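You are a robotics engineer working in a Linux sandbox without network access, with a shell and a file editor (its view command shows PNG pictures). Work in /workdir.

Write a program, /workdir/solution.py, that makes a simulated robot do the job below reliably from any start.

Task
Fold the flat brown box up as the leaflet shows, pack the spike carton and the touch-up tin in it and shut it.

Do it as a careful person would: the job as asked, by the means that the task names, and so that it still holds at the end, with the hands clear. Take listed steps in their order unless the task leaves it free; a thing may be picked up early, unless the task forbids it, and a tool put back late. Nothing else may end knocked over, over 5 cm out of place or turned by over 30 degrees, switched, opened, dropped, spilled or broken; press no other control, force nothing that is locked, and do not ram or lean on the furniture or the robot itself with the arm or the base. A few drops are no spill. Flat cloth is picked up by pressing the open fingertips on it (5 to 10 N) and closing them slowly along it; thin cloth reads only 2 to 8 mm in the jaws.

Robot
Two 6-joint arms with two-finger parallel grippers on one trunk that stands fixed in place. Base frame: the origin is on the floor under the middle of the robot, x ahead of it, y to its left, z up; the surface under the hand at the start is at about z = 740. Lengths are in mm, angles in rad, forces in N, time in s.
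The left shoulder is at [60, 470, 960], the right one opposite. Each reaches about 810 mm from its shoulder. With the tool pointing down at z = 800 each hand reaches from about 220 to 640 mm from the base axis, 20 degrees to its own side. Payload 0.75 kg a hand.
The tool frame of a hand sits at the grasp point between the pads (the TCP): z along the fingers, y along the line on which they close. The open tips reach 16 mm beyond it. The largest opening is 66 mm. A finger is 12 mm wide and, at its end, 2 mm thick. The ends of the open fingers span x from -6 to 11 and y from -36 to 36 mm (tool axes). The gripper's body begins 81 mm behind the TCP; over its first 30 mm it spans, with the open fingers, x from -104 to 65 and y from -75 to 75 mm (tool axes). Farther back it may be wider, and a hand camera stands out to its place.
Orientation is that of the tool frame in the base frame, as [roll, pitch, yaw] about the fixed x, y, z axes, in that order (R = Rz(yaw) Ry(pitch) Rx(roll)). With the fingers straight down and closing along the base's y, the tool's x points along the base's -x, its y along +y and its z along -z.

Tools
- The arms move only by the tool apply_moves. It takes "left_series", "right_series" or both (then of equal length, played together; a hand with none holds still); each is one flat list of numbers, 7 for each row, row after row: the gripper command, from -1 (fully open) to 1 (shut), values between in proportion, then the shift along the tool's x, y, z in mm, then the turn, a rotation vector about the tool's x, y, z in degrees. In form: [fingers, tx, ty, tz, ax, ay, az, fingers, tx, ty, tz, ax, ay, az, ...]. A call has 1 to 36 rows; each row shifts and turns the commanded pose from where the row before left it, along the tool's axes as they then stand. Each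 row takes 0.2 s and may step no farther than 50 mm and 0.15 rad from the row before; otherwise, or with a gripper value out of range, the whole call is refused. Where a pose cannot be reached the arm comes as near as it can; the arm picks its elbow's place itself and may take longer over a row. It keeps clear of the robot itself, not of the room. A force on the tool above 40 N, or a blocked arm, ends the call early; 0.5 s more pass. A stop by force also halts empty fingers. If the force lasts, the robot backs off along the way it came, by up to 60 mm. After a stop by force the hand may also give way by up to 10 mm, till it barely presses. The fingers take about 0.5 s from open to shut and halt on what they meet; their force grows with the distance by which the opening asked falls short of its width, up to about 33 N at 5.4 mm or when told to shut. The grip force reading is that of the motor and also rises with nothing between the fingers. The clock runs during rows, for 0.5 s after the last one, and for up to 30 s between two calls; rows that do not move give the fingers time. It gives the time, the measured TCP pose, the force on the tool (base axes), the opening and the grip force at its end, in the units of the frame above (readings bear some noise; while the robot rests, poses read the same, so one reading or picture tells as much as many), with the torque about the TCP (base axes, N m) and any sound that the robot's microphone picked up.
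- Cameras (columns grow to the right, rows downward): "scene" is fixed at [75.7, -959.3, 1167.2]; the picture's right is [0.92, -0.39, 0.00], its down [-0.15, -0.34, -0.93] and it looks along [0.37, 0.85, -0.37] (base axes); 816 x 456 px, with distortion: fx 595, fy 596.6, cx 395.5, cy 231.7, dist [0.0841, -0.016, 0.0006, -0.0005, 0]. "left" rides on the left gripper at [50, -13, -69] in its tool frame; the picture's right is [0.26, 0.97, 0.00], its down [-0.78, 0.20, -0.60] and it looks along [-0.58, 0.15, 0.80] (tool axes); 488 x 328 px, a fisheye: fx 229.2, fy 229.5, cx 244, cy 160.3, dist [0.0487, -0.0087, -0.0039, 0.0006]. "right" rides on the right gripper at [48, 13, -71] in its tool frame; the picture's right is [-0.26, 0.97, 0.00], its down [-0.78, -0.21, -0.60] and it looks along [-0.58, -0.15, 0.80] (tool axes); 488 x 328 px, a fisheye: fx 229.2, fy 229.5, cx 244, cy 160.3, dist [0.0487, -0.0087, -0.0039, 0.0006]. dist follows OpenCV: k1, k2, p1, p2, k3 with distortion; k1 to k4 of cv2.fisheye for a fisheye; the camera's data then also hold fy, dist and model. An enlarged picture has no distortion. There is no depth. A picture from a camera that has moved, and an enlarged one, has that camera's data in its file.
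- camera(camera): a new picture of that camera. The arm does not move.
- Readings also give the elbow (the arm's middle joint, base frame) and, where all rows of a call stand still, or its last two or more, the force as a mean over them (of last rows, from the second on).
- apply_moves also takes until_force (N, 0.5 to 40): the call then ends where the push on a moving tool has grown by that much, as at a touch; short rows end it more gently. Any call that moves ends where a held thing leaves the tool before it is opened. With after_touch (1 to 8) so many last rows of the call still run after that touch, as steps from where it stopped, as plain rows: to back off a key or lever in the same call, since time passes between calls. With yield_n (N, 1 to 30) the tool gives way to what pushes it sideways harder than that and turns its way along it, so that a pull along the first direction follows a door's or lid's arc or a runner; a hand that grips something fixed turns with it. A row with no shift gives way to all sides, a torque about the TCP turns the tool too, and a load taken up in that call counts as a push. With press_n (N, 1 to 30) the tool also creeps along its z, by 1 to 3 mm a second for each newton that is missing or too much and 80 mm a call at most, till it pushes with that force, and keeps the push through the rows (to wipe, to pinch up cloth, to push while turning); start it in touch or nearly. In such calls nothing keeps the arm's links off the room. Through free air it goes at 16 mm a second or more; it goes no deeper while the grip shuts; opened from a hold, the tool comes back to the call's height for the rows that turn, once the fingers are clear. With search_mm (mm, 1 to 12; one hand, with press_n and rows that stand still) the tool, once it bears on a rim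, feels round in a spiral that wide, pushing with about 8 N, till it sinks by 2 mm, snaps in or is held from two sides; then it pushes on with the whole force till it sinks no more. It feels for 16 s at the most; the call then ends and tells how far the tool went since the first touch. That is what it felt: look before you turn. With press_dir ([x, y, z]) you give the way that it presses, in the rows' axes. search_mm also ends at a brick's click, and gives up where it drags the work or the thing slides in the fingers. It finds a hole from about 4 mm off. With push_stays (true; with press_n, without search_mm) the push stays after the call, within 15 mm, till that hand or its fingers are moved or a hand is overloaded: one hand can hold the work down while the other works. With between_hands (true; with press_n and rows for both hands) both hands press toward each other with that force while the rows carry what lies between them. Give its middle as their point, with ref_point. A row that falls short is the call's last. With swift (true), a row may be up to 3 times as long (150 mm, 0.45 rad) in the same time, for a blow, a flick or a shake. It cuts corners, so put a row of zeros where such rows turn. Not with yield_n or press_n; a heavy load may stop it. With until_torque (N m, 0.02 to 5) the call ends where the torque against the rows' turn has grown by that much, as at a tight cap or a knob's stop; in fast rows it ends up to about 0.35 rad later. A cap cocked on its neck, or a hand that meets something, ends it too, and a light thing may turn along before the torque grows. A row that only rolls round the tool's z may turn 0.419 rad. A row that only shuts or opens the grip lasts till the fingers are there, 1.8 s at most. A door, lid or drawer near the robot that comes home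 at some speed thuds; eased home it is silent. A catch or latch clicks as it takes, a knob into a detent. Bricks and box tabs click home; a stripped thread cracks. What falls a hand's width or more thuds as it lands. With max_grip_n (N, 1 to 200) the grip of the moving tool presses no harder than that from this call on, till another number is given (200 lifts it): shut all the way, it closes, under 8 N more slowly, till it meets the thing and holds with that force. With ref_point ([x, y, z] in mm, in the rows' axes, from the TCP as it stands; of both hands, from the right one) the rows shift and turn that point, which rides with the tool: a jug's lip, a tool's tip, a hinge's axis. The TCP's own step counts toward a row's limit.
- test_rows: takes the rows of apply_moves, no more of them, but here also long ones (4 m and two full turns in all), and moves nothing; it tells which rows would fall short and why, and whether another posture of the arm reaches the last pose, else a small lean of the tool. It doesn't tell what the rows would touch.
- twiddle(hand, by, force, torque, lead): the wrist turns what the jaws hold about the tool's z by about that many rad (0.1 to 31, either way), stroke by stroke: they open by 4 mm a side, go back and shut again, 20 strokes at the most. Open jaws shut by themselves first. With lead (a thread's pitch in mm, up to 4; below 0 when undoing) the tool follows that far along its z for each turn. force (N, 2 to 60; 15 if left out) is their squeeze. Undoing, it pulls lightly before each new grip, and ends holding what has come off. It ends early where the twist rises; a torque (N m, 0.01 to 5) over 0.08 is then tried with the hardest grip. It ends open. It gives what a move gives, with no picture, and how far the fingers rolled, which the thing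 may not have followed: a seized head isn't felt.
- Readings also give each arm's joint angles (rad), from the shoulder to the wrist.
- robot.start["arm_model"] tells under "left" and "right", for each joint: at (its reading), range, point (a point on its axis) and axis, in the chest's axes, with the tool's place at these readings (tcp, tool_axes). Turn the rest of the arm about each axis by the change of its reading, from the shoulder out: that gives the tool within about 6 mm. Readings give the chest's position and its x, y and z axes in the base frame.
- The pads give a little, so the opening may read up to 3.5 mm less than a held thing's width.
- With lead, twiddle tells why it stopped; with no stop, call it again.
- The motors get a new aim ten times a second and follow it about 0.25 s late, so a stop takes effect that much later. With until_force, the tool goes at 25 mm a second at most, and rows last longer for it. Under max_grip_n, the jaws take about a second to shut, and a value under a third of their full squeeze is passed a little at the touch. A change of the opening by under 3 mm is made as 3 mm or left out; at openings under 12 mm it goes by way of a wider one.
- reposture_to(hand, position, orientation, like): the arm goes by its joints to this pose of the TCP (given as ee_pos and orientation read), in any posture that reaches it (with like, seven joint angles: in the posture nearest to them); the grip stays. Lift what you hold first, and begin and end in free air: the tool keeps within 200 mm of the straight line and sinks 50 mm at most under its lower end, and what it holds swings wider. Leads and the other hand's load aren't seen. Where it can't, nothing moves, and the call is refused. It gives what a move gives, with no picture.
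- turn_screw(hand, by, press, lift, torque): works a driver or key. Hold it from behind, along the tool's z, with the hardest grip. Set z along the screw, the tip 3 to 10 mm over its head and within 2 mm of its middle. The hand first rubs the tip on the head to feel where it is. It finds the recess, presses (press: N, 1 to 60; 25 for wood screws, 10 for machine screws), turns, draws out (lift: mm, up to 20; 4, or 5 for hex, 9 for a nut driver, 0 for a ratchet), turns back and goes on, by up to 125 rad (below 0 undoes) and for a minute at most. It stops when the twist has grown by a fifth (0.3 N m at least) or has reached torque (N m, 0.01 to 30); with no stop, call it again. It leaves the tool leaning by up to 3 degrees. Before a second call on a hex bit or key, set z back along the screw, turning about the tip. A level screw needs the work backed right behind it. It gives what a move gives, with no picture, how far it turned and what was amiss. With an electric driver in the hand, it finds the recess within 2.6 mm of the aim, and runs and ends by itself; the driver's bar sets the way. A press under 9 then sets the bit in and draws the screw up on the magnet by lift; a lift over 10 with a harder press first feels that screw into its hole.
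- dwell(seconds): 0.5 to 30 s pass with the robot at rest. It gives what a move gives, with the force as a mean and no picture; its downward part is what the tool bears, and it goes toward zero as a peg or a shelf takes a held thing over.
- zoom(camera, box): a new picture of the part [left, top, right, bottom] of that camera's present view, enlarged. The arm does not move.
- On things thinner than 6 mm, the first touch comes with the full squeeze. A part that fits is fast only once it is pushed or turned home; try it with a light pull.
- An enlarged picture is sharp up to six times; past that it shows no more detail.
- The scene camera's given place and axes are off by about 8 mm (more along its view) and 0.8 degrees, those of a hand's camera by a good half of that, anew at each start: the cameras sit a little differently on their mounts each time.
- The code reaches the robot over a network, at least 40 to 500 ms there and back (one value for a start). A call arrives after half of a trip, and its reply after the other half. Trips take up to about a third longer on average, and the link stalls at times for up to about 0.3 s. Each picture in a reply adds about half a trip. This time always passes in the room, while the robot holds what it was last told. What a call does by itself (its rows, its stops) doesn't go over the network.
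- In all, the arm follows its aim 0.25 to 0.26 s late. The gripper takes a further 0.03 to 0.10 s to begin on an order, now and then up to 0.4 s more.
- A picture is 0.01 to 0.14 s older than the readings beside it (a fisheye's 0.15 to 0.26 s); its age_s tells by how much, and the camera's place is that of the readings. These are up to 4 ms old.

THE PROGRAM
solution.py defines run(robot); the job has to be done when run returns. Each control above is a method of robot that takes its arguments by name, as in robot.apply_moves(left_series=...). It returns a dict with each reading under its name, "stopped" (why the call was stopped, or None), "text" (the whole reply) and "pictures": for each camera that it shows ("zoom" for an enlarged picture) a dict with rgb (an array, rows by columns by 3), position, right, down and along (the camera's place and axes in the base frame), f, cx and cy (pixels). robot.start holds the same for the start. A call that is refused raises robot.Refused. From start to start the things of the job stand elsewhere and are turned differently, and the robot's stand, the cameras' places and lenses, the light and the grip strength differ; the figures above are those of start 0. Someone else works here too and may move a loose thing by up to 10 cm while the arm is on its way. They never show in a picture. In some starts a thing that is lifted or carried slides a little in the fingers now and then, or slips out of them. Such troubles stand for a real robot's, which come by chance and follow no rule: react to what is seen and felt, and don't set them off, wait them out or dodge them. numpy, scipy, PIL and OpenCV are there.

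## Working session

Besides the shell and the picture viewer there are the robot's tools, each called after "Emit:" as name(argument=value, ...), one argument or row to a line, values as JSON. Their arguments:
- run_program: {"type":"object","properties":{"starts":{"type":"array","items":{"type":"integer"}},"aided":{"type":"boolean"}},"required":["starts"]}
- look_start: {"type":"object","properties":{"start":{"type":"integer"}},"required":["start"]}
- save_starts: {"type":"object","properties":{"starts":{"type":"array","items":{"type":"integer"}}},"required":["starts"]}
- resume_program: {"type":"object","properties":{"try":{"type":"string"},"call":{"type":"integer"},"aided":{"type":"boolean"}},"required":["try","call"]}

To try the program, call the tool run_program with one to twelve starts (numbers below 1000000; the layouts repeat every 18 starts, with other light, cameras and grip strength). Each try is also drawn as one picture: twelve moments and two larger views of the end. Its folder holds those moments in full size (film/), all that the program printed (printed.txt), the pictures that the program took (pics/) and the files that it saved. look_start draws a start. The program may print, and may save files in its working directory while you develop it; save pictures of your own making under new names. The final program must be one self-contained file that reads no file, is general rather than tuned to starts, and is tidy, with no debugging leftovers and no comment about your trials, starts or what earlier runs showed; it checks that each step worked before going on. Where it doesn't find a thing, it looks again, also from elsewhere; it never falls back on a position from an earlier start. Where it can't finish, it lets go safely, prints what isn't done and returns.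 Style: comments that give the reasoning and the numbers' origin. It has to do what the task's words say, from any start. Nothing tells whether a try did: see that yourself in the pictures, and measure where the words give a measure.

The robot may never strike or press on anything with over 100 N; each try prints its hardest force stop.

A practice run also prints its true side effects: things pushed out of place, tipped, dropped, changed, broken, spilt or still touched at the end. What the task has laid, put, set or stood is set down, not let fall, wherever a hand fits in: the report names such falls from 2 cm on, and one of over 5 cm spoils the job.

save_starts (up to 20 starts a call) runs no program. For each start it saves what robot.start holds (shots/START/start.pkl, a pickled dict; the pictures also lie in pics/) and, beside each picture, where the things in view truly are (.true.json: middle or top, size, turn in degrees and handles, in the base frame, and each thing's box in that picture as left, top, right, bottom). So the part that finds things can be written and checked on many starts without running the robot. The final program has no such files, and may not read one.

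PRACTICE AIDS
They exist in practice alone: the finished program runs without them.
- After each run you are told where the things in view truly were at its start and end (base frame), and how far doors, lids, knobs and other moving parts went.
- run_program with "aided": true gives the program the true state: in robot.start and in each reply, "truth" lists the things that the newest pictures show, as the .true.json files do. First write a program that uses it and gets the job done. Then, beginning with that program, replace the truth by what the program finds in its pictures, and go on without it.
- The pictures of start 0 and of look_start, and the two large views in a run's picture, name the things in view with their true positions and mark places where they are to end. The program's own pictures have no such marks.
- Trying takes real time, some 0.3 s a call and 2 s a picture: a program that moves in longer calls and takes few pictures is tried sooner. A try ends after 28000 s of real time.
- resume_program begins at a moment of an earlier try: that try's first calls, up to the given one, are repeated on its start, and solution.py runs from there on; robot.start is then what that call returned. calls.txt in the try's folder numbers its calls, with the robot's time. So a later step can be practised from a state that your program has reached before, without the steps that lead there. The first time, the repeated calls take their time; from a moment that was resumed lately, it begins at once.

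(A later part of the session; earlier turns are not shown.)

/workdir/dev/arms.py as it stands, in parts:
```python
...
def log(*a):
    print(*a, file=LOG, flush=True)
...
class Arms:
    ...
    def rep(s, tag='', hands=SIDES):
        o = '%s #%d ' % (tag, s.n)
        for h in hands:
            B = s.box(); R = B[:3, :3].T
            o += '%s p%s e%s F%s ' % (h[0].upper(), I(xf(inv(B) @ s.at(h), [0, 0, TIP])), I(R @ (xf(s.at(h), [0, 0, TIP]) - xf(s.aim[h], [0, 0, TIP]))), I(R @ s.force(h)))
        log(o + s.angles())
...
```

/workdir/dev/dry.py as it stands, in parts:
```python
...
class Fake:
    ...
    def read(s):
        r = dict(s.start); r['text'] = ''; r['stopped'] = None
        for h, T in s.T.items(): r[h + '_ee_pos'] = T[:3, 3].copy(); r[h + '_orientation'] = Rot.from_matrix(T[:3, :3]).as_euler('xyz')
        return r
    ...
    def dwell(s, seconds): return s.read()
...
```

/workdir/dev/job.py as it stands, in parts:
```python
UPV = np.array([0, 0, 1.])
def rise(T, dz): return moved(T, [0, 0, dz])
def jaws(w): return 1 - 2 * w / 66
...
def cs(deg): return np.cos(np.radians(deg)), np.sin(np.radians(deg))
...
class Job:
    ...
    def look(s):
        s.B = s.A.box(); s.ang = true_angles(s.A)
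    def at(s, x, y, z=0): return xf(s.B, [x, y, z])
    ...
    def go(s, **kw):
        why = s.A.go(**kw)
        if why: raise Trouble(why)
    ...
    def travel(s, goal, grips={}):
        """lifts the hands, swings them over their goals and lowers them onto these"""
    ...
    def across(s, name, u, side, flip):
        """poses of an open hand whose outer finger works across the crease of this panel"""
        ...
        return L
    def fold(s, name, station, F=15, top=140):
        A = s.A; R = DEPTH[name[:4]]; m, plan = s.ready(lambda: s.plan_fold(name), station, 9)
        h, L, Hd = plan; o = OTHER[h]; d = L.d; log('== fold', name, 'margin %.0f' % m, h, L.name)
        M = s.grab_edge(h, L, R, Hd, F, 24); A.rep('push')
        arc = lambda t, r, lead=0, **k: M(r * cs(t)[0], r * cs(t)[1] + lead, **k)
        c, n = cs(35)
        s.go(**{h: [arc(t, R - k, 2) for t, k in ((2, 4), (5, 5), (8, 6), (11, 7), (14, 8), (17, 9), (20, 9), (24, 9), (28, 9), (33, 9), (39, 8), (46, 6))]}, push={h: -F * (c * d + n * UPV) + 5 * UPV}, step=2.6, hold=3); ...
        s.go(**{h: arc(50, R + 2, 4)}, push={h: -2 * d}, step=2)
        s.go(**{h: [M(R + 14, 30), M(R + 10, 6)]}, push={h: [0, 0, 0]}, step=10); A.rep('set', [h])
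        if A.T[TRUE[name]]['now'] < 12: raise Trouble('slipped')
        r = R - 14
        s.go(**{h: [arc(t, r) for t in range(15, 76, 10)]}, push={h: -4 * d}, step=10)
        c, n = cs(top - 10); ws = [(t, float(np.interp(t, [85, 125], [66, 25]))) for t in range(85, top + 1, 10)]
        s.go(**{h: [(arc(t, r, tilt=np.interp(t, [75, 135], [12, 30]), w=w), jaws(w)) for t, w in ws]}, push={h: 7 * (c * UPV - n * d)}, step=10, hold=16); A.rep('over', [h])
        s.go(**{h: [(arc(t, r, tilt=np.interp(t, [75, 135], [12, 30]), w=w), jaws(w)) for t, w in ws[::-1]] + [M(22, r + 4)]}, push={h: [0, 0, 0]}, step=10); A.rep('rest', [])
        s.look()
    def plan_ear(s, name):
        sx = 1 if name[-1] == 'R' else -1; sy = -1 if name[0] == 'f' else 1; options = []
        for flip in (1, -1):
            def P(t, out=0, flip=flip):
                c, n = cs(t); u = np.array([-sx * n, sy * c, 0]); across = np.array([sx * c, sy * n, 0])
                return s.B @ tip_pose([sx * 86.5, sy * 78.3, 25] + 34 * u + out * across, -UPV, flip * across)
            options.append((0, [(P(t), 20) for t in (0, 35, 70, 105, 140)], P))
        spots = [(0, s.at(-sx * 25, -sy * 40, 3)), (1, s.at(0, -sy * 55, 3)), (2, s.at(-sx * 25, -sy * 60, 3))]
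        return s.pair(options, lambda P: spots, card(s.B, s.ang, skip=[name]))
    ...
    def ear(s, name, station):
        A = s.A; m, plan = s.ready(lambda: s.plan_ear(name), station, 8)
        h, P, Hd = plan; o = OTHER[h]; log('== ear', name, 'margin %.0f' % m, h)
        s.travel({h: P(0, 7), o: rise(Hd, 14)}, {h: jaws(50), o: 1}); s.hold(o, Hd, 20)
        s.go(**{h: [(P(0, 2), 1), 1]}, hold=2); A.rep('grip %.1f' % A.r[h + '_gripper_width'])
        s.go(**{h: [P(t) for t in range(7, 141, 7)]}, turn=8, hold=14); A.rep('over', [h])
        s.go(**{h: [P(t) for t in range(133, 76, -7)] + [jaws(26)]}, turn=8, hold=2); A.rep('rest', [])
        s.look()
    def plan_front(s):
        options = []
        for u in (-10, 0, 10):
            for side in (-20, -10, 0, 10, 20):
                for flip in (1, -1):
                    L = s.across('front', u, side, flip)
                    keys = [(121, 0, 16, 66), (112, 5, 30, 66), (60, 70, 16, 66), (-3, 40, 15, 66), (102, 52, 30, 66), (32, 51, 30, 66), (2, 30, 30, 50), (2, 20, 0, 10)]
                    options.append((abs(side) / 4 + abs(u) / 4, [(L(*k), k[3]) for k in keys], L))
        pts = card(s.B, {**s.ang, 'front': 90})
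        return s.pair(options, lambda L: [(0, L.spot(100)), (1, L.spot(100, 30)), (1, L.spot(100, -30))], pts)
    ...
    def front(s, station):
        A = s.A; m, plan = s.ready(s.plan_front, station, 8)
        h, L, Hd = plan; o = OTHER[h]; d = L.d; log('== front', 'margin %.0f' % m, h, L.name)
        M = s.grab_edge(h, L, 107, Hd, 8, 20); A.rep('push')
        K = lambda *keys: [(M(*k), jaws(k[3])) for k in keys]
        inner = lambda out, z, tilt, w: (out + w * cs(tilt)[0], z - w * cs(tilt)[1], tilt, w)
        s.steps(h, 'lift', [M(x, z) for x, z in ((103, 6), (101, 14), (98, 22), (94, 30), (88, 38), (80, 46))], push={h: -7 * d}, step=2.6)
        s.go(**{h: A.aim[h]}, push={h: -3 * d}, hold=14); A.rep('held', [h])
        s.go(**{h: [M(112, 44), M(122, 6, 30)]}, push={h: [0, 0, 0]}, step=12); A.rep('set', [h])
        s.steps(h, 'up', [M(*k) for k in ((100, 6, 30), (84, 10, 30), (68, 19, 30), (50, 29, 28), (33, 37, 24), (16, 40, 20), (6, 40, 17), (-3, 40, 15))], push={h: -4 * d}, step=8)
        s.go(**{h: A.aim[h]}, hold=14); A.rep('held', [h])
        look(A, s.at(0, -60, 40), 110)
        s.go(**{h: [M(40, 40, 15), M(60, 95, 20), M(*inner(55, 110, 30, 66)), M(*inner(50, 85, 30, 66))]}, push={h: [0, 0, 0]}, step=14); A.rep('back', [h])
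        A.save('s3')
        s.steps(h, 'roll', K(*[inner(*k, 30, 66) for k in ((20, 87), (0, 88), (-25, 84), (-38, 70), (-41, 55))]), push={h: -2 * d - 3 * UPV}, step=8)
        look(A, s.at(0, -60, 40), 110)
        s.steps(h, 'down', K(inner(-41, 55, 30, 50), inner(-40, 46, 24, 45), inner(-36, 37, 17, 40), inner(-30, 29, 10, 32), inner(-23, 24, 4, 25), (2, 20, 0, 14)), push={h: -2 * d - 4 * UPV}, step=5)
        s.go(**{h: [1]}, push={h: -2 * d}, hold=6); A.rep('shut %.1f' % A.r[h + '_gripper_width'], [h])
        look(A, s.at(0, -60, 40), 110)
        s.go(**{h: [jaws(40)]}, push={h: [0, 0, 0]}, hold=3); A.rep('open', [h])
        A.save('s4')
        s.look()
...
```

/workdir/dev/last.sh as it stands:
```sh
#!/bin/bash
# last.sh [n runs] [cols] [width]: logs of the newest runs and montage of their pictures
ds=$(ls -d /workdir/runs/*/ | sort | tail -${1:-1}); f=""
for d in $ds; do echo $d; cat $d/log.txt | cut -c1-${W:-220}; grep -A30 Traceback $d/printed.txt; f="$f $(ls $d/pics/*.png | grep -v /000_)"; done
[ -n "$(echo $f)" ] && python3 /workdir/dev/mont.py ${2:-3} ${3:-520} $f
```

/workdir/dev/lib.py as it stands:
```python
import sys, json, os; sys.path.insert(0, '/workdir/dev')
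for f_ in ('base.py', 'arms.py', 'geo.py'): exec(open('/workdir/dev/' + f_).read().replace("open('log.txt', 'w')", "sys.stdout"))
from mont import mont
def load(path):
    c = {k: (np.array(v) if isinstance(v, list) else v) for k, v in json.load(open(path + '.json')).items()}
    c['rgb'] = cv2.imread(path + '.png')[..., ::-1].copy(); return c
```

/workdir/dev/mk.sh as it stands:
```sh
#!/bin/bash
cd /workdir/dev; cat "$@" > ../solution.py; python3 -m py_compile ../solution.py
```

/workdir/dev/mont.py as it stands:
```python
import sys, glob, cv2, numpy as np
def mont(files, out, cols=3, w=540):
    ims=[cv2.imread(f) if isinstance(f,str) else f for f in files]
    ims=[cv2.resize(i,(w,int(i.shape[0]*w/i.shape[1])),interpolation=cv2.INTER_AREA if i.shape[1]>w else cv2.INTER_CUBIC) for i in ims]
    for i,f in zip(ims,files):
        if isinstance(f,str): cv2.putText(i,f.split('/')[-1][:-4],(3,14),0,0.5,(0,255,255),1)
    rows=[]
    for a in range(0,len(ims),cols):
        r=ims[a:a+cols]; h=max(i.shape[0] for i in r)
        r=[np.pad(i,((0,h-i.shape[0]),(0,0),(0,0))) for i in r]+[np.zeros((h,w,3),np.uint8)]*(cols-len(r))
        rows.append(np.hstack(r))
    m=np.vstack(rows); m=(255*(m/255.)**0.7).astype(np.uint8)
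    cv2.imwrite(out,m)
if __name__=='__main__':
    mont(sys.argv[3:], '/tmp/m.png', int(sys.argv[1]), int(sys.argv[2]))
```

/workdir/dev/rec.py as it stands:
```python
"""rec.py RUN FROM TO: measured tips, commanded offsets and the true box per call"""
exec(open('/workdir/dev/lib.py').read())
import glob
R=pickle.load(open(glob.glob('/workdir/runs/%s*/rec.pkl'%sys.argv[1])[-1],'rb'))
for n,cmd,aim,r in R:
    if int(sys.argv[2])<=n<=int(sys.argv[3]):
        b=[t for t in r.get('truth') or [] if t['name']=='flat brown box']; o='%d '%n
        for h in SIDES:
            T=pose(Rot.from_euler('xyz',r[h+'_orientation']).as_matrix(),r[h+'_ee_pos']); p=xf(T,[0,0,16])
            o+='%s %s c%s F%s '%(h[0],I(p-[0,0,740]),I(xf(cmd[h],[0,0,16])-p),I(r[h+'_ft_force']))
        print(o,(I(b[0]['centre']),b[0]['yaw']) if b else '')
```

```bash
cd /workdir/dev
cp ../runs/032_start3/s1.pkl s1.pkl; cat > e22.py <<'E'
def run(robot):
    try: work(robot)
    except (Trouble, RuntimeError) as e: log('TROUBLE', e)
def work(robot):
    J = Job(robot, '/workdir/dev/s1.pkl'); A = J.A; s = J
    h, o = 'right', 'left'
    M = s.across('sideL', 36, 24, -1); d = M.d; r = 42
    arc = lambda t, r, lead=0, **k: M(r * cs(t)[0], r * cs(t)[1] + lead, **k)
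    K = lambda t: (arc(t, r, tilt=np.interp(t, [75, 135], [12, 30]), w=float(np.interp(t, [85, 125], [66, 25]))), jaws(float(np.interp(t, [85, 125], [66, 25]))))
    for top, F, hold in ((140, 7, 15), (140, 7, 15), (150, 12, 15), (160, 20, 15), (165, 25, 30)):
        c, n = cs(top - 10)
        s.go(**{h: [K(t) for t in range(85, 141, 10)] + [K(top)]}, push={h: F * (c * UPV - n * d)}, step=8, hold=hold); A.rep('over %d %d' % (top, F), [h])
        if top == 160: look(A, s.at(-60, 0, 20), 90)
        s.go(**{h: [K(t) for t in range(135, 70, -10)] + [M(22, r + 4)]}, push={h: [0, 0, 0]}, step=8); A.rep('rest', [])
    robot.dwell(seconds=20); s.go(**{h: [M(24, r + 4)]}); A.rep('later', [])
E
./mk.sh base.py arms.py geo.py job.py e22.py
```

```text
(no output)
```

Emit:
resume_program(
  try="032_start3",
  call=38,
  aided=true,
)

```text
start 3: the program ran to its end; ended at 173 s after 14 calls; force stops 0; side effects: kit box is still touched; picture: runs/034_start3/film.png
truly, at the start (base frame, mm): flat brown box middle [442.0, 9.0, 742.0], turned -164.0 degrees; spike carton middle [620.0, 271.0, 750.0], turned 24.0 degrees; flat brown box inside top [442.0, 8.0, 743.0], turned -164.0 degrees; touch-up tin middle [347.0, 264.0, 750.0], turned 120.0 degrees; flat brown box right side middle [333.0, -23.0, 742.0], turned to -0.0 degrees (shut 90.0, open 0.0); flat brown box right front ear middle [303.0, 81.0, 742.0], turned to -0.0 degrees (shut 90.0, open 0.0); flat brown box right back ear middle [364.0, -126.0, 742.0], turned to -0.0 degrees (shut 90.0, open 0.0); flat brown box inner wall middle [395.0, 170.0, 742.0], turned to 0.0 degrees (shut 90.0, open 0.0); flat brown box wall top middle [403.0, 142.0, 742.0], turned to -0.0 degrees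 (shut 90.0, open 0.0); flat brown box front wall middle [411.0, 113.0, 742.0], turned to 0.0 degrees (shut 90.0, open 0.0); flat brown box back wall middle [473.0, -94.0, 742.0], turned to -0.1 degrees (shut 90.0, open 0.0); flat brown box right lid wing middle [404.0, -225.0, 741.0], turned to -0.0 degrees (shut 90.0, open 0.0); flat brown box left front ear middle [520.0, 144.0, 742.0], turned to -0.0 degrees (shut 90.0, open 0.0); flat brown box left side middle [551.0, 41.0, 742.0], turned to -0.0 degrees (shut 90.0, open 0.0); flat brown box lid middle [502.0, -193.0, 741.0], turned to 0.1 degrees (shut 90.0, open 0.0); flat brown box left back ear middle [581.0, -62.0, 742.0], turned to -0.0 degrees (shut 90.0, open 0.0)
truly, at the end (base frame, mm): flat brown box middle [357.0, -124.0, 741.0], turned -174.0 degrees; spike carton middle [620.0, 271.0, 750.0], turned 24.0 degrees; flat brown box inside top [357.0, -126.0, 743.0], turned -174.0 degrees; touch-up tin middle [347.0, 264.0, 750.0], turned 120.0 degrees; flat brown box left side middle [440.0, -115.0, 768.0], turned to 96.9 degrees (shut 90.0, open 0.0); flat brown box left back ear middle [471.0, -211.0, 770.0], turned to -45.0 degrees (shut 90.0, open 0.0); flat brown box right side middle [265.0, -134.0, 767.0], turned to 76.2 degrees (shut 90.0, open 0.0); flat brown box back wall middle [369.0, -231.0, 742.0], turned to 0.4 degrees (shut 90.0, open 0.0); flat brown box front wall middle [345.0, -16.0, 742.0], turned to -0.0 degrees (shut 90.0, open 0.0); flat brown box right back ear middle [276.0, -241.0, 767.0], turned to -0.9 degrees (shut 90.0, open 0.0); flat brown box right front ear middle [252.0, -27.0, 767.0], turned to -0.9 degrees (shut 90.0, open 0.0); flat brown box wall top middle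 [342.0, 13.0, 742.0], turned to 0.4 degrees (shut 90.0, open 0.0); flat brown box left front ear middle [449.0, -14.0, 770.0], turned to -45.0 degrees (shut 90.0, open 0.0); flat brown box inner wall middle [338.0, 43.0, 742.0], turned to -0.0 degrees (shut 90.0, open 0.0); flat brown box left lid wing middle [483.0, -326.0, 742.0], turned to 0.2 degrees (shut 90.0, open 0.0); flat brown box lid middle [380.0, -334.0, 742.0], turned to -0.5 degrees (shut 90.0, open 0.0)
truly, parts that move: flat brown box right side turns from 90 (shut) to 0 (open) degrees: -0 at the start, -0 to 136.5 on the way, 76.2 at the end; flat brown box right front ear turns from 90 (shut) to 0 (open) degrees: -0 at the start, -3.8 to -0 on the way, -0.9 at the end; flat brown box right back ear turns from 90 (shut) to 0 (open) degrees: -0 at the start, -3.7 to 0.1 on the way, -0.9 at the end; flat brown box inner wall turns from 90 (shut) to 0 (open) degrees: 0 at the start, 0 to 0 on the way, -0 at the end; flat brown box wall top turns from 90 (shut) to 0 (open) degrees: -0 at the start, -0 to 0.5 on the way, 0.4 at the end; flat brown box front wall turns from 90 (shut) to 0 (open) degrees: 0 at the start, 0 to 0.3 on the way, -0 at the end; flat brown box back wall turns from 90 (shut) to 0 (open) degrees: -0.1 at the start, -0.1 to 0.5 on the way, 0.4 at the end; flat brown box right lid wing turns from 90 (shut) to 0 (open) degrees: -0 at the start, -0 to 0.3 on the way, 0.3 at the end
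```

```bash
cd /workdir; dev/last.sh 1 1 800 2>&1
```

```text
/workdir/runs/034_start3/
over 140 7 #39 R p(-41,34,36) e(2,-2,2) F(-5,0,8) box(354,-124,741) y-174 t0 LBE=-10 LFE=-10 LS=140 RBE=-1 RFE=-1 RS=76 
rest #40 box(354,-124,741) y-174 t0 LBE=-1 LFE=-1 LS=82 RBE=-1 RFE=-1 RS=76 
over 140 7 #41 R p(-40,34,35) e(2,-2,2) F(-3,2,8) box(354,-124,741) y-174 t0 LBE=-12 LFE=-12 LS=141 RBE=-1 RFE=-1 RS=76 
rest #42 box(354,-124,741) y-174 t0 LFE=-1 LS=83 RBE=-1 RFE=-1 RS=76 
over 150 12 #43 R p(-32,35,25) e(5,-2,-3) F(-7,0,8) box(355,-124,741) y-174 t0 LBE=-66 LFE=-66 LS=157 RBE=-1 RFE=-1 RS=76 
rest #44 box(355,-124,741) y-174 t0 LBE=-31 LFE=-31 LS=90 RBE=-1 RFE=-1 RS=76 
over 160 20 #45 R p(-32,36,21) e(3,0,0) F(-12,-1,26) box(355,-124,741) y-174 t0 LBE=-79 LFE=-79 LS=162 RBE=-1 RFE=-1 RS=76 
rest #47 box(355,-124,741) y-174 t0 LBE=-43 LFE=-43 LS=95 RBE=-1 RFE=-1 RS=76 
over 165 25 #49 R p(-33,37,20) e(0,1,3) F(-9,2,33) box(355,-124,741) y-174 t0 LBE=-79 LFE=-79 LS=162 RBE=-1 RFE=-1 RS=76 
rest #50 box(356,-124,741) y-174 t0 LBE=-45 LFE=-45 LS=97 RBE=-1 RFE=-1 RS=76 
later #51 box(357,-124,741) y-174 t0 LBE=-45 LFE=-45 LS=97 RBE=-1 RFE=-1 RS=76 
```

```bash
cd /workdir/dev
python3 - <<'E'
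s=open('job.py').read()
s=s.replace("def fold(s, name, station, F=15, top=140):","def fold(s, name, station, F=15, top=155, wait=8):")
s=s.replace("push={h: 7 * (c * UPV - n * d)}, step=10, hold=16); A.rep('over', [h])","push={h: 13 * (c * UPV - n * d)}, step=10, hold=wait); A.rep('over', [h])")
s=s.replace("[(P(t), 20) for t in (0, 35, 70, 105, 140)]","[(P(t), 20) for t in (-25, 15, 55, 100, 140)]")
s=s.replace("s.travel({h: P(0, 7), o: rise(Hd, 14)}, {h: jaws(50), o: 1}); s.hold(o, Hd, 20)","s.travel({h: P(-25), o: rise(Hd, 14)}, {h: jaws(56), o: 1}); s.hold(o, Hd, 20)")
s=s.replace("s.go(**{h: [(P(0, 2), 1), 1]}, hold=2)","s.go(**{h: [1, 1]}, hold=2)")
s=s.replace("[P(t) for t in range(7, 141, 7)]}, turn=8, hold=14)","[P(t) for t in range(-21, 141, 7)]}, turn=8, hold=20)")
open('job.py','w').write(s)
E
./mk.sh base.py arms.py geo.py job.py e18.py
```

```text
(no output)
```

Emit:
run_program(
  starts=[3],
  aided=true,
)

```text
start 3: the program ran to its end; ended at 328 s after 129 calls; force stops 0; side effects: kit box is still touched; kit box inner is still touched; kit box left back ear is still touched; picture: runs/035_start3/film.png
truly, at the start (base frame, mm): flat brown box middle [442.0, 9.0, 742.0], turned -164.0 degrees; spike carton middle [620.0, 271.0, 750.0], turned 24.0 degrees; flat brown box inside top [442.0, 8.0, 743.0], turned -164.0 degrees; touch-up tin middle [347.0, 264.0, 750.0], turned 120.0 degrees; flat brown box right side middle [333.0, -23.0, 742.0], turned to -0.0 degrees (shut 90.0, open 0.0); flat brown box right front ear middle [303.0, 81.0, 742.0], turned to -0.0 degrees (shut 90.0, open 0.0); flat brown box right back ear middle [364.0, -126.0, 742.0], turned to -0.0 degrees (shut 90.0, open 0.0); flat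 brown box inner wall middle [395.0, 170.0, 742.0], turned to 0.0 degrees (shut 90.0, open 0.0); flat brown box wall top middle [403.0, 142.0, 742.0], turned to -0.0 degrees (shut 90.0, open 0.0); flat brown box front wall middle [411.0, 113.0, 742.0], turned to 0.0 degrees (shut 90.0, open 0.0); flat brown box back wall middle [473.0, -94.0, 742.0], turned to -0.1 degrees (shut 90.0, open 0.0); flat brown box right lid wing middle [404.0, -225.0, 741.0], turned to -0.0 degrees (shut 90.0, open 0.0); flat brown box left front ear middle [520.0, 144.0, 742.0], turned to -0.0 degrees (shut 90.0, open 0.0); flat brown box left side middle [551.0, 41.0, 742.0], turned to -0.0 degrees (shut 90.0, open 0.0); flat brown box lid middle [502.0, -193.0, 741.0], turned to 0.1 degrees (shut 90.0, open 0.0); flat brown box left back ear middle [581.0, -62.0, 742.0], turned to -0.0 degrees (shut 90.0, open 0.0)
truly, at the end (base frame, mm): flat brown box middle [372.0, -15.0, 741.0], turned -179.0 degrees; spike carton middle [620.0, 271.0, 750.0], turned 24.0 degrees; flat brown box inside top [373.0, -16.0, 743.0], turned -179.0 degrees; touch-up tin middle [347.0, 264.0, 750.0], turned 120.0 degrees; flat brown box front wall middle [372.0, 72.0, 768.0], turned to 78.2 degrees (shut 90.0, open 0.0); flat brown box wall top middle [372.0, 78.0, 797.0], turned to 6.3 degrees (shut 90.0, open 0.0); flat brown box inner wall middle [372.0, 72.0, 826.0], turned to 18.7 degrees (shut 90.0, open 0.0); flat brown box left front ear middle [433.0, 66.0, 772.0], turned to 87.2 degrees (shut 90.0, open 0.0); flat brown box right front ear middle [309.0, 65.0, 773.0], turned to 86.6 degrees (shut 90.0, open 0.0); flat brown box left back ear middle [435.0, -99.0, 772.0], turned to 77.1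 degrees (shut 90.0, open 0.0); flat brown box left side middle [463.0, -14.0, 768.0], turned to 81.7 degrees (shut 90.0, open 0.0); flat brown box back wall middle [373.0, -123.0, 741.0], turned to 0.1 degrees (shut 90.0, open 0.0); flat brown box right back ear middle [308.0, -104.0, 773.0], turned to 68.8 degrees (shut 90.0, open 0.0); flat brown box right side middle [281.0, -15.0, 768.0], turned to 78.6 degrees (shut 90.0, open 0.0); flat brown box lid middle [374.0, -226.0, 742.0], turned to -0.1 degrees (shut 90.0, open 0.0); flat brown box left lid wing middle [477.0, -228.0, 742.0], turned to 0.3 degrees (shut 90.0, open 0.0)
truly, parts that move: flat brown box right side turns from 90 (shut) to 0 (open) degrees: -0 at the start, -0 to 158.9 on the way, 78.6 at the end; flat brown box right front ear turns from 90 (shut) to 0 (open) degrees: -0 at the start, -70.8 to 139.4 on the way, 86.6 at the end; flat brown box right back ear turns from 90 (shut) to 0 (open) degrees: -0 at the start, -70.7 to 137.7 on the way, 68.8 at the end; flat brown box inner wall turns from 90 (shut) to 0 (open) degrees: 0 at the start, -0.9 to 34.9 on the way, 18.7 at the end; flat brown box wall top turns from 90 (shut) to 0 (open) degrees: -0 at the start, -7.5 to 16.8 on the way, 6.3 at the end; flat brown box front wall turns from 90 (shut) to 0 (open) degrees: 0 at the start, -0.1 to 92.3 on the way, 78.2 at the end; flat brown box back wall turns from 90 (shut) to 0 (open) degrees: -0.1 at the start, -0.2 to 0.6 on the way, 0.1 at the end; flat brown box right lid wing turns from 90 (shut) to 0 (open) degrees: -0 at the start, -0 to 0.4 on the way, 0.4 at the end
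```

```bash
cd /workdir; dev/last.sh 1 2 800 2>&1
```

```text
/workdir/runs/035_start3/
== fold sideR margin 17 right (-36, 0, 1)
edge #8 L p(-14,37,10) e(-2,5,5) F(1,0,25) R p(105,41,6) e(-3,11,-1) F(14,9,8) box(445,6,741) y-164 t0 
push #9 L p(-13,37,10) e(-2,5,5) F(-8,0,24) R p(105,41,6) e(-2,10,-1) F(28,8,7) box(446,6,741) y-164 t0 
lifted #10 R p(81,40,51) e(-10,9,9) F(12,1,7) box(447,7,741) y-164 t0 RS=57 
set #12 R p(123,30,12) e(1,-1,-1) F(5,4,3) box(447,7,741) y-164 t0 RS=27 
over #14 R p(42,34,23) e(-3,3,0) F(9,2,14) box(447,7,741) y-164 t0 RBE=-71 RFE=-71 RS=159 
rest #15 box(447,7,741) y-164 t0 RBE=-34 RFE=-34 RS=84 
== slide (370,-125) margin 34 {'left': -110, 'right': 110}
slid #23 box(348,-115,742) y-174 t0 RBE=-34 RFE=-34 RS=83 
== fold sideL margin 18 right (36, 24, -1)
edge #31 L p(5,18,9) e(-6,5,4) F(0,-4,28) R p(-108,28,7) e(-4,0,0) F(-13,-2,6) box(351,-123,741) y-174 t0 RBE=-34 RFE=-34 RS=83 
push #32 L p(5,17,9) e(-6,5,4) F(14,-9,27) R p(-105,28,7) e(-3,-1,0) F(-25,-2,-1) box(351,-123,741) y-174 t0 RBE=-34 RFE=-34 RS=83 
lifted #33 R p(-85,28,49) e(0,0,6) F(-17,1,5) box(351,-124,741) y-174 t0 LS=53 RBE=-34 RFE=-34 RS=83 
set #35 R p(-113,25,14) e(2,-2,1) F(-2,-1,2) box(352,-124,741) y-174 t0 LS=24 RBE=-34 RFE=-34 RS=83 
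over #37 R p(-34,26,22) e(3,-1,-1) F(-8,-1,14) box(352,-124,741) y-174 t0 LBE=-74 LFE=-74 LS=160 RBE=-34 RFE=-34 RS=83 
rest #38 box(352,-124,741) y-174 t0 LBE=-36 LFE=-36 LS=85 RBE=-34 RFE=-34 RS=83 
saved s1 at call 38
== ear bearR margin 16 right
grip 3.4 #46 L p(-6,-21,10) e(-2,7,5) F(3,-2,20) R p(116,125,24) e(-3,2,-1) F(-2,1,10) box(371,-110,741) y-175 t0 LBE=-36 LFE=-36 LS=84 RBE=-29 RFE=-34 RS=82 
over #48 R p(55,38,32) e(-6,-15,7) F(-6,-11,4) box(349,-125,741) y-175 t0 LBE=-36 LFE=-36 LS=84 RBE=138 RFE=-27 RS=82 
rest #49 box(349,-125,741) y-175 t0 LBE=-36 LFE=-36 LS=84 RBE=79 RFE=-27 RS=84 
== ear bearL margin 23 right
grip 2.2 #55 L p(28,-48,9) e(-1,3,4) F(2,-2,17) R p(-104,117,21) e(1,5,-4) F(4,4,0) box(350,-117,742) y-178 t0 LBE=-24 LFE=-36 LS=91 RBE=69 RFE=-27 RS=82 
over #57 R p(-61,47,23) e(7,-9,-2) F(5,1,0) box(349,-117,741) y-179 t0 LBE=136 LFE=-36 LS=82 RBE=69 RFE=-27 RS=82 
rest #58 box(352,-115,741) y-177 t0 LBE=79 LFE=-36 LS=85 RBE=69 RFE=-27 RS=82 
== ear fearR margin 11 left
grip 2.0 #64 L p(101,-104,24) e(2,0,-1) F(2,-3,6) R p(-26,46,2) e(0,1,-3) F(5,2,19) box(350,-110,741) y-177 t0 LBE=68 LFE=-36 LS=84 RBE=69 RFE=-20 RS=86 
over #66 L p(71,-53,27) e(5,-1,2) F(8,-16,10) box(354,-114,741) y-177 t0 LBE=68 LFE=-36 LS=84 RBE=69 RFE=139 RS=84 
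rest #67 box(354,-114,741) y-177 t0 LBE=68 LFE=-36 LS=84 RBE=69 RFE=81 RS=84 
== slide (372,-3) margin 34 {'left': -110, 'right': 170}
slid #75 box(369,-14,742) y-179 t0 LBE=68 LFE=-36 LS=84 RBE=69 RFE=80 RS=84 WT=1 
== ear fearL margin 19 left
grip 2.0 #81 L p(-100,-105,20) e(2,-1,-5) F(2,-2,0) R p(4,56,4) e(2,-2,-1) F(4,4,20) box(370,-11,741) y-178 t0 LBE=68 LFE=-29 LS=90 RBE=69 RFE=80 RS=84 WT=1 
over #83 L p(-63,-54,21) e(-1,-4,-4) F(6,-8,2) box(372,-12,741) y-179 t0 LBE=68 LFE=136 LS=88 RBE=69 RFE=80 RS=84 WT=1 
rest #84 box(372,-12,741) y-179 t0 LBE=68 LFE=77 LS=86 RBE=69 RFE=80 RS=84 WT=1 
saved s2 at call 85
== front margin 17 left (0, 10, 1)
edge #94 L p(-1,-157,9) e(4,0,2) F(7,-10,7) R p(-5,15,-1) e(-4,-2,-6) F(1,3,22) box(371,-13,741) y-179 t0 LBE=71 LFE=77 LS=86 RBE=69 RFE=80 RS=84 
push #95 L p(-1,-156,9) e(3,-2,3) F(6,-17,6) R p(-5,15,-1) e(-4,-3,-6) F(2,8,20) box(371,-13,741) y-179 t0 LBE=72 LFE=77 LS=86 RBE=69 RFE=80 RS=84 
lift #96 L p(-1,-156,12) e(3,-3,0) F(-1,-10,-5) box(371,-13,741) y-179 t0 FW=2 LBE=72 LFE=77 LS=86 RBE=69 RFE=80 RS=84 
lift #97 L p(-2,-156,20) e(2,-4,0) F(2,-12,-4) box(371,-14,741) y-179 t0 FW=3 IW=3 LBE=73 LFE=77 LS=86 RBE=69 RFE=80 RS=84 WT=3 
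lift #98 L p(-3,-154,28) e(1,-5,-1) F(3,-14,-2) box(371,-14,741) y-179 t0 FW=3 IW=7 LBE=73 LFE=77 LS=86 RBE=69 RFE=80 RS=84 WT=7 
lift #99 L p(-2,-147,39) e(1,-2,3) F(3,-13,0) box(372,-14,741) y-179 t0 IW=18 LBE=73 LFE=77 LS=86 RBE=69 RFE=80 RS=84 WT=16 
lift #100 L p(1,-129,51) e(4,10,7) F(-2,-2,-4) box(372,-14,741) y-179 t0 FW=11 IW=32 LBE=73 LFE=77 LS=86 RBE=69 RFE=80 RS=84 WT=15 
lift #101 L p(1,-120,60) e(5,12,8) F(0,-4,-3) box(372,-14,741) y-179 t0 FW=15 IW=35 LBE=73 LFE=77 LS=86 RBE=69 RFE=80 RS=84 WT=17 
held #102 L p(1,-123,60) e(4,8,7) F(1,-2,-3) box(372,-14,741) y-179 t0 FW=17 IW=31 LBE=73 LFE=77 LS=86 RBE=69 RFE=80 RS=84 WT=15 
set #103 L p(-6,-177,25) e(-1,0,3) F(-1,1,2) box(372,-14,741) y-179 t0 FW=4 IW=15 LBE=73 LFE=77 LS=86 RBE=69 RFE=80 RS=84 WT=4 
up #104 L p(-1,-147,27) e(4,8,5) F(3,-3,2) box(372,-14,741) y-179 t0 FW=4 IW=16 LBE=73 LFE=77 LS=86 RBE=69 RFE=80 RS=84 WT=4 
up #105 L p(-2,-132,31) e(3,7,5) F(5,-5,2) box(372,-14,741) y-179 t0 FW=10 IW=20 LBE=73 LFE=77 LS=86 RBE=69 RFE=80 RS=84 WT=7 
up #106 L p(-1,-118,39) e(4,5,4) F(4,-4,1) box(372,-14,741) y-179 t0 FW=14 IW=25 LBE=73 LFE=77 LS=86 RBE=69 RFE=80 RS=84 WT=11 
up #107 L p(-3,-104,46) e(2,0,2) F(6,-9,1) box(372,-14,741) y-179 t0 FW=27 IW=22 LBE=73 LFE=77 LS=86 RBE=69 RFE=80 RS=84 WT=10 
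up #108 L p(-1,-84,52) e(3,3,3) F(5,-8,0) box(372,-14,741) y-179 t0 FW=49 IW=16 LBE=76 LFE=81 LS=83 RBE=69 RFE=81 RS=83 WT=6 
up #109 L p(0,-65,54) e(4,4,3) F(4,-9,2) box(372,-14,741) y-179 t0 FW=68 IW=15 LBE=76 LFE=86 LS=83 RBE=69 RFE=85 RS=81 WT=5 
up #110 L p(0,-55,52) e(4,3,3) F(6,-9,3) box(372,-14,741) y-179 t0 FW=80 IW=15 LBE=76 LFE=88 LS=83 RBE=69 RFE=87 RS=80 WT=5 
up #111 L p(0,-47,50) e(3,1,2) F(7,-12,5) box(372,-14,741) y-179 t0 FW=90 IW=15 LBE=76 LFE=91 LS=83 RBE=69 RFE=91 RS=80 WT=5 
held #112 L p(0,-47,50) e(3,2,2) F(6,-12,5) box(372,-14,741) y-179 t0 FW=91 IW=15 LBE=76 LFE=91 LS=83 RBE=69 RFE=91 RS=80 WT=5 
back #114 L p(-4,-162,71) e(0,0,3) F(-2,0,3) box(372,-14,741) y-179 t0 FW=48 IW=15 LBE=76 LFE=80 LS=83 RBE=69 RFE=81 RS=80 WT=4 
saved s3 at call 114
roll #115 L p(0,-128,70) e(4,4,0) F(4,-3,2) box(372,-14,741) y-179 t0 FW=48 IW=15 LBE=76 LFE=80 LS=83 RBE=69 RFE=81 RS=80 WT=4 
roll #116 L p(-3,-109,71) e(2,3,0) F(4,-3,1) box(372,-14,741) y-179 t0 FW=48 IW=15 LBE=76 LFE=80 LS=83 RBE=69 RFE=81 RS=80 WT=4 
roll #117 L p(-1,-86,66) e(4,2,-1) F(4,-5,1) box(372,-14,741) y-179 t0 FW=53 IW=15 LBE=76 LFE=82 LS=82 RBE=69 RFE=81 RS=80 WT=4 
roll #118 L p(-2,-73,52) e(3,1,-1) F(3,-5,2) box(372,-14,741) y-179 t0 FW=58 IW=15 LBE=76 LFE=83 LS=82 RBE=69 RFE=82 RS=80 WT=4 
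roll #119 L p(-1,-70,39) e(4,1,1) F(5,-7,6) box(372,-14,741) y-179 t0 FW=52 IW=15 LBE=76 LFE=82 LS=82 RBE=69 RFE=81 RS=80 WT=4 
down #121 L p(-3,-70,40) e(2,-6,-2) F(11,-13,8) box(372,-14,741) y-179 t0 FW=62 IW=4 LBE=76 LFE=84 LS=82 RBE=69 RFE=82 RS=79 WT=-4 
down #122 L p(-1,-67,37) e(2,-3,1) F(10,-13,10) box(372,-14,741) y-179 t0 FW=70 IW=2 LBE=77 LFE=86 LS=82 RBE=69 RFE=84 RS=79 WT=-8 
down #123 L p(0,-66,34) e(3,1,4) F(8,-10,11) box(372,-14,741) y-179 t0 FW=76 IW=-1 LBE=77 LFE=87 LS=82 RBE=69 RFE=86 RS=79 WT=-6 
down #124 L p(1,-66,31) e(4,3,5) F(9,-9,11) box(372,-14,741) y-179 t0 FW=82 LBE=77 LFE=88 LS=82 RBE=69 RFE=88 RS=79 WT=-5 
down #125 L p(1,-68,29) e(3,4,6) F(8,-9,12) box(372,-14,741) y-179 t0 FW=86 IW=2 LBE=77 LFE=89 LS=82 RBE=69 RFE=89 RS=79 WT=-4 
down #126 L p(1,-72,28) e(3,6,8) F(6,-8,13) box(372,-14,741) y-179 t0 FW=89 IW=2 LBE=77 LFE=90 LS=82 RBE=69 RFE=90 RS=79 WT=-4 
shut 2.3 #127 L p(1,-78,28) e(3,2,8) F(6,-10,14) box(372,-15,741) y-179 t0 FW=92 IW=2 LBE=77 LFE=106 LS=82 RBE=69 RFE=101 RS=79 WT=-6 
open #129 L p(1,-75,26) e(3,5,6) F(7,-5,6) box(372,-15,741) y-179 t0 FW=78 IW=19 LBE=77 LFE=87 LS=82 RBE=69 RFE=87 RS=79 WT=6 
saved s4 at call 129
```

```bash
cd /workdir/dev; python3 - <<'E'
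s=open('job.py').read()
s=s.replace("top=155, wait=8","top=155, wait=26")
s=s.replace("[M(40, 40, 15), M(60, 95, 20), M(*inner(55, 110, 30, 66)), M(*inner(50, 85, 30, 66))]","[M(45, 40, 15), M(95, 110, 20), M(*inner(95, 125, 30, 66)), M(*inner(95, 55, 30, 66))]")
s=s.replace("((20, 87), (0, 88), (-25, 84), (-38, 70), (-41, 55))","((65, 58), (40, 70), (15, 77), (-5, 77), (-20, 73), (-32, 65), (-39, 55))")
s=s.replace("K(inner(-41, 55, 30, 50), inner(-40, 46, 24, 45)","K(inner(-39, 55, 30, 48), inner(-39, 46, 24, 44)")
s=s.replace("(102, 52, 30, 66), (32, 51, 30, 66)","(152, 22, 30, 66), (152, 92, 30, 66), (37, 40, 30, 66)")
open('job.py','w').write(s)
E
./mk.sh base.py arms.py geo.py job.py e18.py
```

```text
(no output)
```

Emit:
run_program(
  starts=[3],
  aided=true,
)

```text
start 3: the program ran to its end; ended at 35 s after 14 calls; force stops 1, the hardest at 40 N; side effects: kit box is still touched; kit box right side is still touched; picture: runs/036_start3/film.png
truly, at the start (base frame, mm): flat brown box middle [442.0, 9.0, 742.0], turned -164.0 degrees; spike carton middle [620.0, 271.0, 750.0], turned 24.0 degrees; flat brown box inside top [442.0, 8.0, 743.0], turned -164.0 degrees; touch-up tin middle [347.0, 264.0, 750.0], turned 120.0 degrees; flat brown box right side middle [333.0, -23.0, 742.0], turned to -0.0 degrees (shut 90.0, open 0.0); flat brown box right front ear middle [303.0, 81.0, 742.0], turned to -0.0 degrees (shut 90.0, open 0.0); flat brown box right back ear middle [364.0, -126.0, 742.0], turned to -0.0 degrees (shut 90.0, open 0.0); flat brown box inner wall middle [395.0, 170.0, 742.0], turned to 0.0 degrees (shut 90.0, open 0.0); flat brown box wall top middle [403.0, 142.0, 742.0], turned to -0.0 degrees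 (shut 90.0, open 0.0); flat brown box front wall middle [411.0, 113.0, 742.0], turned to 0.0 degrees (shut 90.0, open 0.0); flat brown box back wall middle [473.0, -94.0, 742.0], turned to -0.1 degrees (shut 90.0, open 0.0); flat brown box right lid wing middle [404.0, -225.0, 741.0], turned to -0.0 degrees (shut 90.0, open 0.0); flat brown box left front ear middle [520.0, 144.0, 742.0], turned to -0.0 degrees (shut 90.0, open 0.0); flat brown box left side middle [551.0, 41.0, 742.0], turned to -0.0 degrees (shut 90.0, open 0.0); flat brown box lid middle [502.0, -193.0, 741.0], turned to 0.1 degrees (shut 90.0, open 0.0); flat brown box left back ear middle [581.0, -62.0, 742.0], turned to -0.0 degrees (shut 90.0, open 0.0)
truly, at the end (base frame, mm): flat brown box middle [448.0, 5.0, 741.0], turned -164.0 degrees; spike carton middle [620.0, 271.0, 750.0], turned 24.0 degrees; flat brown box inside top [448.0, 4.0, 743.0], turned -164.0 degrees; touch-up tin middle [347.0, 264.0, 750.0], turned 120.0 degrees; flat brown box right side middle [386.0, -13.0, 757.0], turned to 145.1 degrees (shut 90.0, open 0.0); flat brown box right back ear middle [408.0, -115.0, 767.0], turned to -24.8 degrees (shut 90.0, open 0.0); flat brown box back wall middle [478.0, -99.0, 742.0], turned to 0.2 degrees (shut 90.0, open 0.0); flat brown box left side middle [556.0, 37.0, 742.0], turned to 0.1 degrees (shut 90.0, open 0.0); flat brown box left back ear middle [587.0, -66.0, 742.0], turned to 0.1 degrees (shut 90.0, open 0.0); flat brown box front wall middle [417.0, 109.0, 742.0], turned to 0.0 degrees (shut 90.0, open 0.0); flat brown box right front ear middle [350.0, 86.0, 767.0], turned to -24.9 degrees (shut 90.0, open 0.0); flat brown box wall top middle [409.0, 138.0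, 742.0], turned to -0.0 degrees (shut 90.0, open 0.0); flat brown box left front ear middle [526.0, 140.0, 742.0], turned to 0.2 degrees (shut 90.0, open 0.0); flat brown box lid middle [507.0, -197.0, 742.0], turned to -0.2 degrees (shut 90.0, open 0.0); flat brown box right lid wing middle [410.0, -229.0, 742.0], turned to 0.0 degrees (shut 90.0, open 0.0); flat brown box inner wall middle [401.0, 166.0, 742.0], turned to -0.0 degrees (shut 90.0, open 0.0)
truly, parts that move: flat brown box right side turns from 90 (shut) to 0 (open) degrees: -0 at the start, -0 to 145.1 on the way, 145.1 at the end; flat brown box right front ear turns from 90 (shut) to 0 (open) degrees: -0 at the start, -24.9 to 0.2 on the way, -24.9 at the end; flat brown box right back ear turns from 90 (shut) to 0 (open) degrees: -0 at the start, -24.9 to 0.1 on the way, -24.8 at the end; flat brown box inner wall turns from 90 (shut) to 0 (open) degrees: 0 at the start, 0 to 0 on the way, -0 at the end; flat brown box wall top turns from 90 (shut) to 0 (open) degrees: -0 at the start, -0 to -0 on the way, -0 at the end; flat brown box front wall turns from 90 (shut) to 0 (open) degrees: 0 at the start, 0 to 0.3 on the way, 0 at the end; flat brown box back wall turns from 90 (shut) to 0 (open) degrees: -0.1 at the start, -0.1 to 0.2 on the way, 0.2 at the end; flat brown box right lid wing turns from 90 (shut) to 0 (open) degrees: -0 at the start, -0 to -0 on the way, 0 at the end
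```

```bash
cd /workdir; dev/last.sh 1 2 800 2>&1 | grep -v '^edge\|^push\|^lift\|^grip' | sed 's/box([^)]*) y[-0-9]* t0//'
```

```text
/workdir/runs/036_start3/
== fold sideR margin 17 right (-36, 0, 1)
set #12 R p(122,28,12) e(1,0,-1) F(4,4,3)  RS=26 
   !! 14 ['stopped in row 10 (right hand): the force on the tool passed its limit at 40 N (the readings are from after the stop); the commanded pose is now the measured one']
TROUBLE stopped in row 10 (right hand): the force on the tool passed its limit at 40 N (the readings are from after the stop); the commanded pose is now the measured one
```

```bash
cd /workdir; python3 dev/rec.py 036 12 14; python3 dev/rec.py 035 12 15; python3 dev/rec.py 034 39 50; python3 - <<'E'
import pickle
R=pickle.load(open('/workdir/runs/036_start3/rec.pkl','rb'))
print(R[-1][3]['text'])
E
```

```text
12 l (470,-26,10) c(-57,-6,-48) F(10,1,24) r (338,-56,12) c(2,1,-4) F(-3,-5,3)  ('(447,5,741)', -164.0)
13 l (470,-26,10) c(-57,-6,-48) F(10,0,24) r (388,-44,42) c(15,-6,-1) F(-9,-8,2)  ('(447,5,741)', -164.0)
14 l (470,-25,10) c(-58,-7,-49) F(-2,2,3) r (411,-39,29) c(18,-14,-22) F(-2,-4,6)  ('(448,5,741)', -164.0)
12 l (470,-25,10) c(-57,-7,-48) F(7,2,25) r (337,-56,12) c(2,0,-4) F(-4,-6,3)  ('(447,7,741)', -164.0)
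13 l (469,-25,10) c(-57,-7,-48) F(8,2,23) r (388,-44,43) c(15,-6,-2) F(-10,-8,1)  ('(447,7,741)', -164.0)
14 l (470,-25,10) c(-57,-7,-48) F(7,2,24) r (416,-37,23) c(13,-16,-15) F(-8,-5,14)  ('(447,7,741)', -164.0)
15 l (469,-25,10) c(-57,-7,-48) F(7,3,24) r (376,-45,48) c(1,0,7) F(5,8,-4)  ('(447,7,741)', -164.0)
39 l (351,-143,9) c(37,47,-44) F(-10,1,28) r (398,-154,36) c(-12,-1,-15) F(5,1,8)  ('(354,-124,741)', -174.0)
40 l (351,-143,9) c(37,47,-45) F(-10,1,28) r (432,-152,53) c(0,-2,-5) F(-6,-4,0)  ('(354,-124,741)', -174.0)
41 l (352,-142,9) c(37,46,-44) F(-10,1,26) r (398,-154,35) c(-12,-1,-14) F(3,-2,8)  ('(354,-124,741)', -174.0)
42 l (352,-142,9) c(36,46,-45) F(-9,0,27) r (432,-152,53) c(0,-3,-6) F(-6,-4,1)  ('(354,-124,741)', -174.0)
43 l (352,-142,9) c(36,46,-44) F(-11,1,27) r (391,-155,25) c(-16,-1,-16) F(7,1,8)  ('(355,-124,741)', -174.0)
44 l (352,-142,9) c(36,46,-45) F(-10,0,27) r (432,-152,54) c(0,-3,-6) F(-7,-3,1)  ('(355,-124,741)', -174.0)
45 l (353,-142,9) c(35,46,-44) F(-10,-1,27) r (390,-157,21) c(-26,-6,-30) F(12,2,26)  ('(355,-124,741)', -174.0)
47 l (353,-142,9) c(35,46,-45) F(-9,0,27) r (432,-152,54) c(0,-3,-6) F(-7,-4,1)  ('(355,-124,741)', -174.0)
48 l (353,-142,9) c(35,46,-44) F(-10,0,26) r (392,-158,20) c(-31,-9,-39) F(7,-1,31)  ('(355,-124,741)', -174.0)
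49 l (353,-142,9) c(35,46,-44) F(-8,-1,27) r (392,-158,20) c(-31,-9,-39) F(9,-1,33)  ('(355,-124,741)', -174.0)
50 l (353,-142,9) c(35,46,-45) F(-10,-1,27) r (431,-152,54) c(1,-2,-6) F(-7,-3,1)  ('(356,-124,741)', -174.0)
t: 34.5
left_ee_pos: [470.2, -14.4, 761.9]
left_orientation: [-2.386, 0.021, -3.137]
left_ft_force: [-1.9, 2.0, 3.0]
left_mean force: [10.67, 0.49, 21.03]
left_torque: [-0.01, -0.05, -0.03]
left_gripper_width: 0.0
left_grip_force: 17.9
left_joint angles: [0.707, 0.998, 0.0, 1.157, 0.965, 0.67, 0.014]
left_elbow: [275.9, 285.0, 1073.0]
right_ee_pos: [403.5, -41.5, 782.8]
right_orientation: [-2.623, -0.009, -1.298]
right_ft_force: [-2.5, -3.7, 5.7]
right_mean force: [-20.29, -19.39, 27.3]
right_torque: [0.02, 0.12, 0.06]
right_gripper_width: 24.8
right_grip_force: 0.1
right_joint angles: [1.019, 0.716, 0.0, 1.545, -0.66, 0.595, -0.325]
right_elbow: [186.9, -264.1, 1146.9]
right joints allow a turn about the tool's z of: [3.316, -2.618]
chest position: [-0.3, -0.2, 960.0]
chest axes: [[1.0, 0.0, 0.0003], [0.0, 1.0, 0.0], [-0.0003, 0.0, 1.0]]
stops so far: 1, the hardest at 40 N
stopped in row 10 (right hand): the force on the tool passed its limit at 40 N (the readings are from after the stop); the commanded pose is now the measured one
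```

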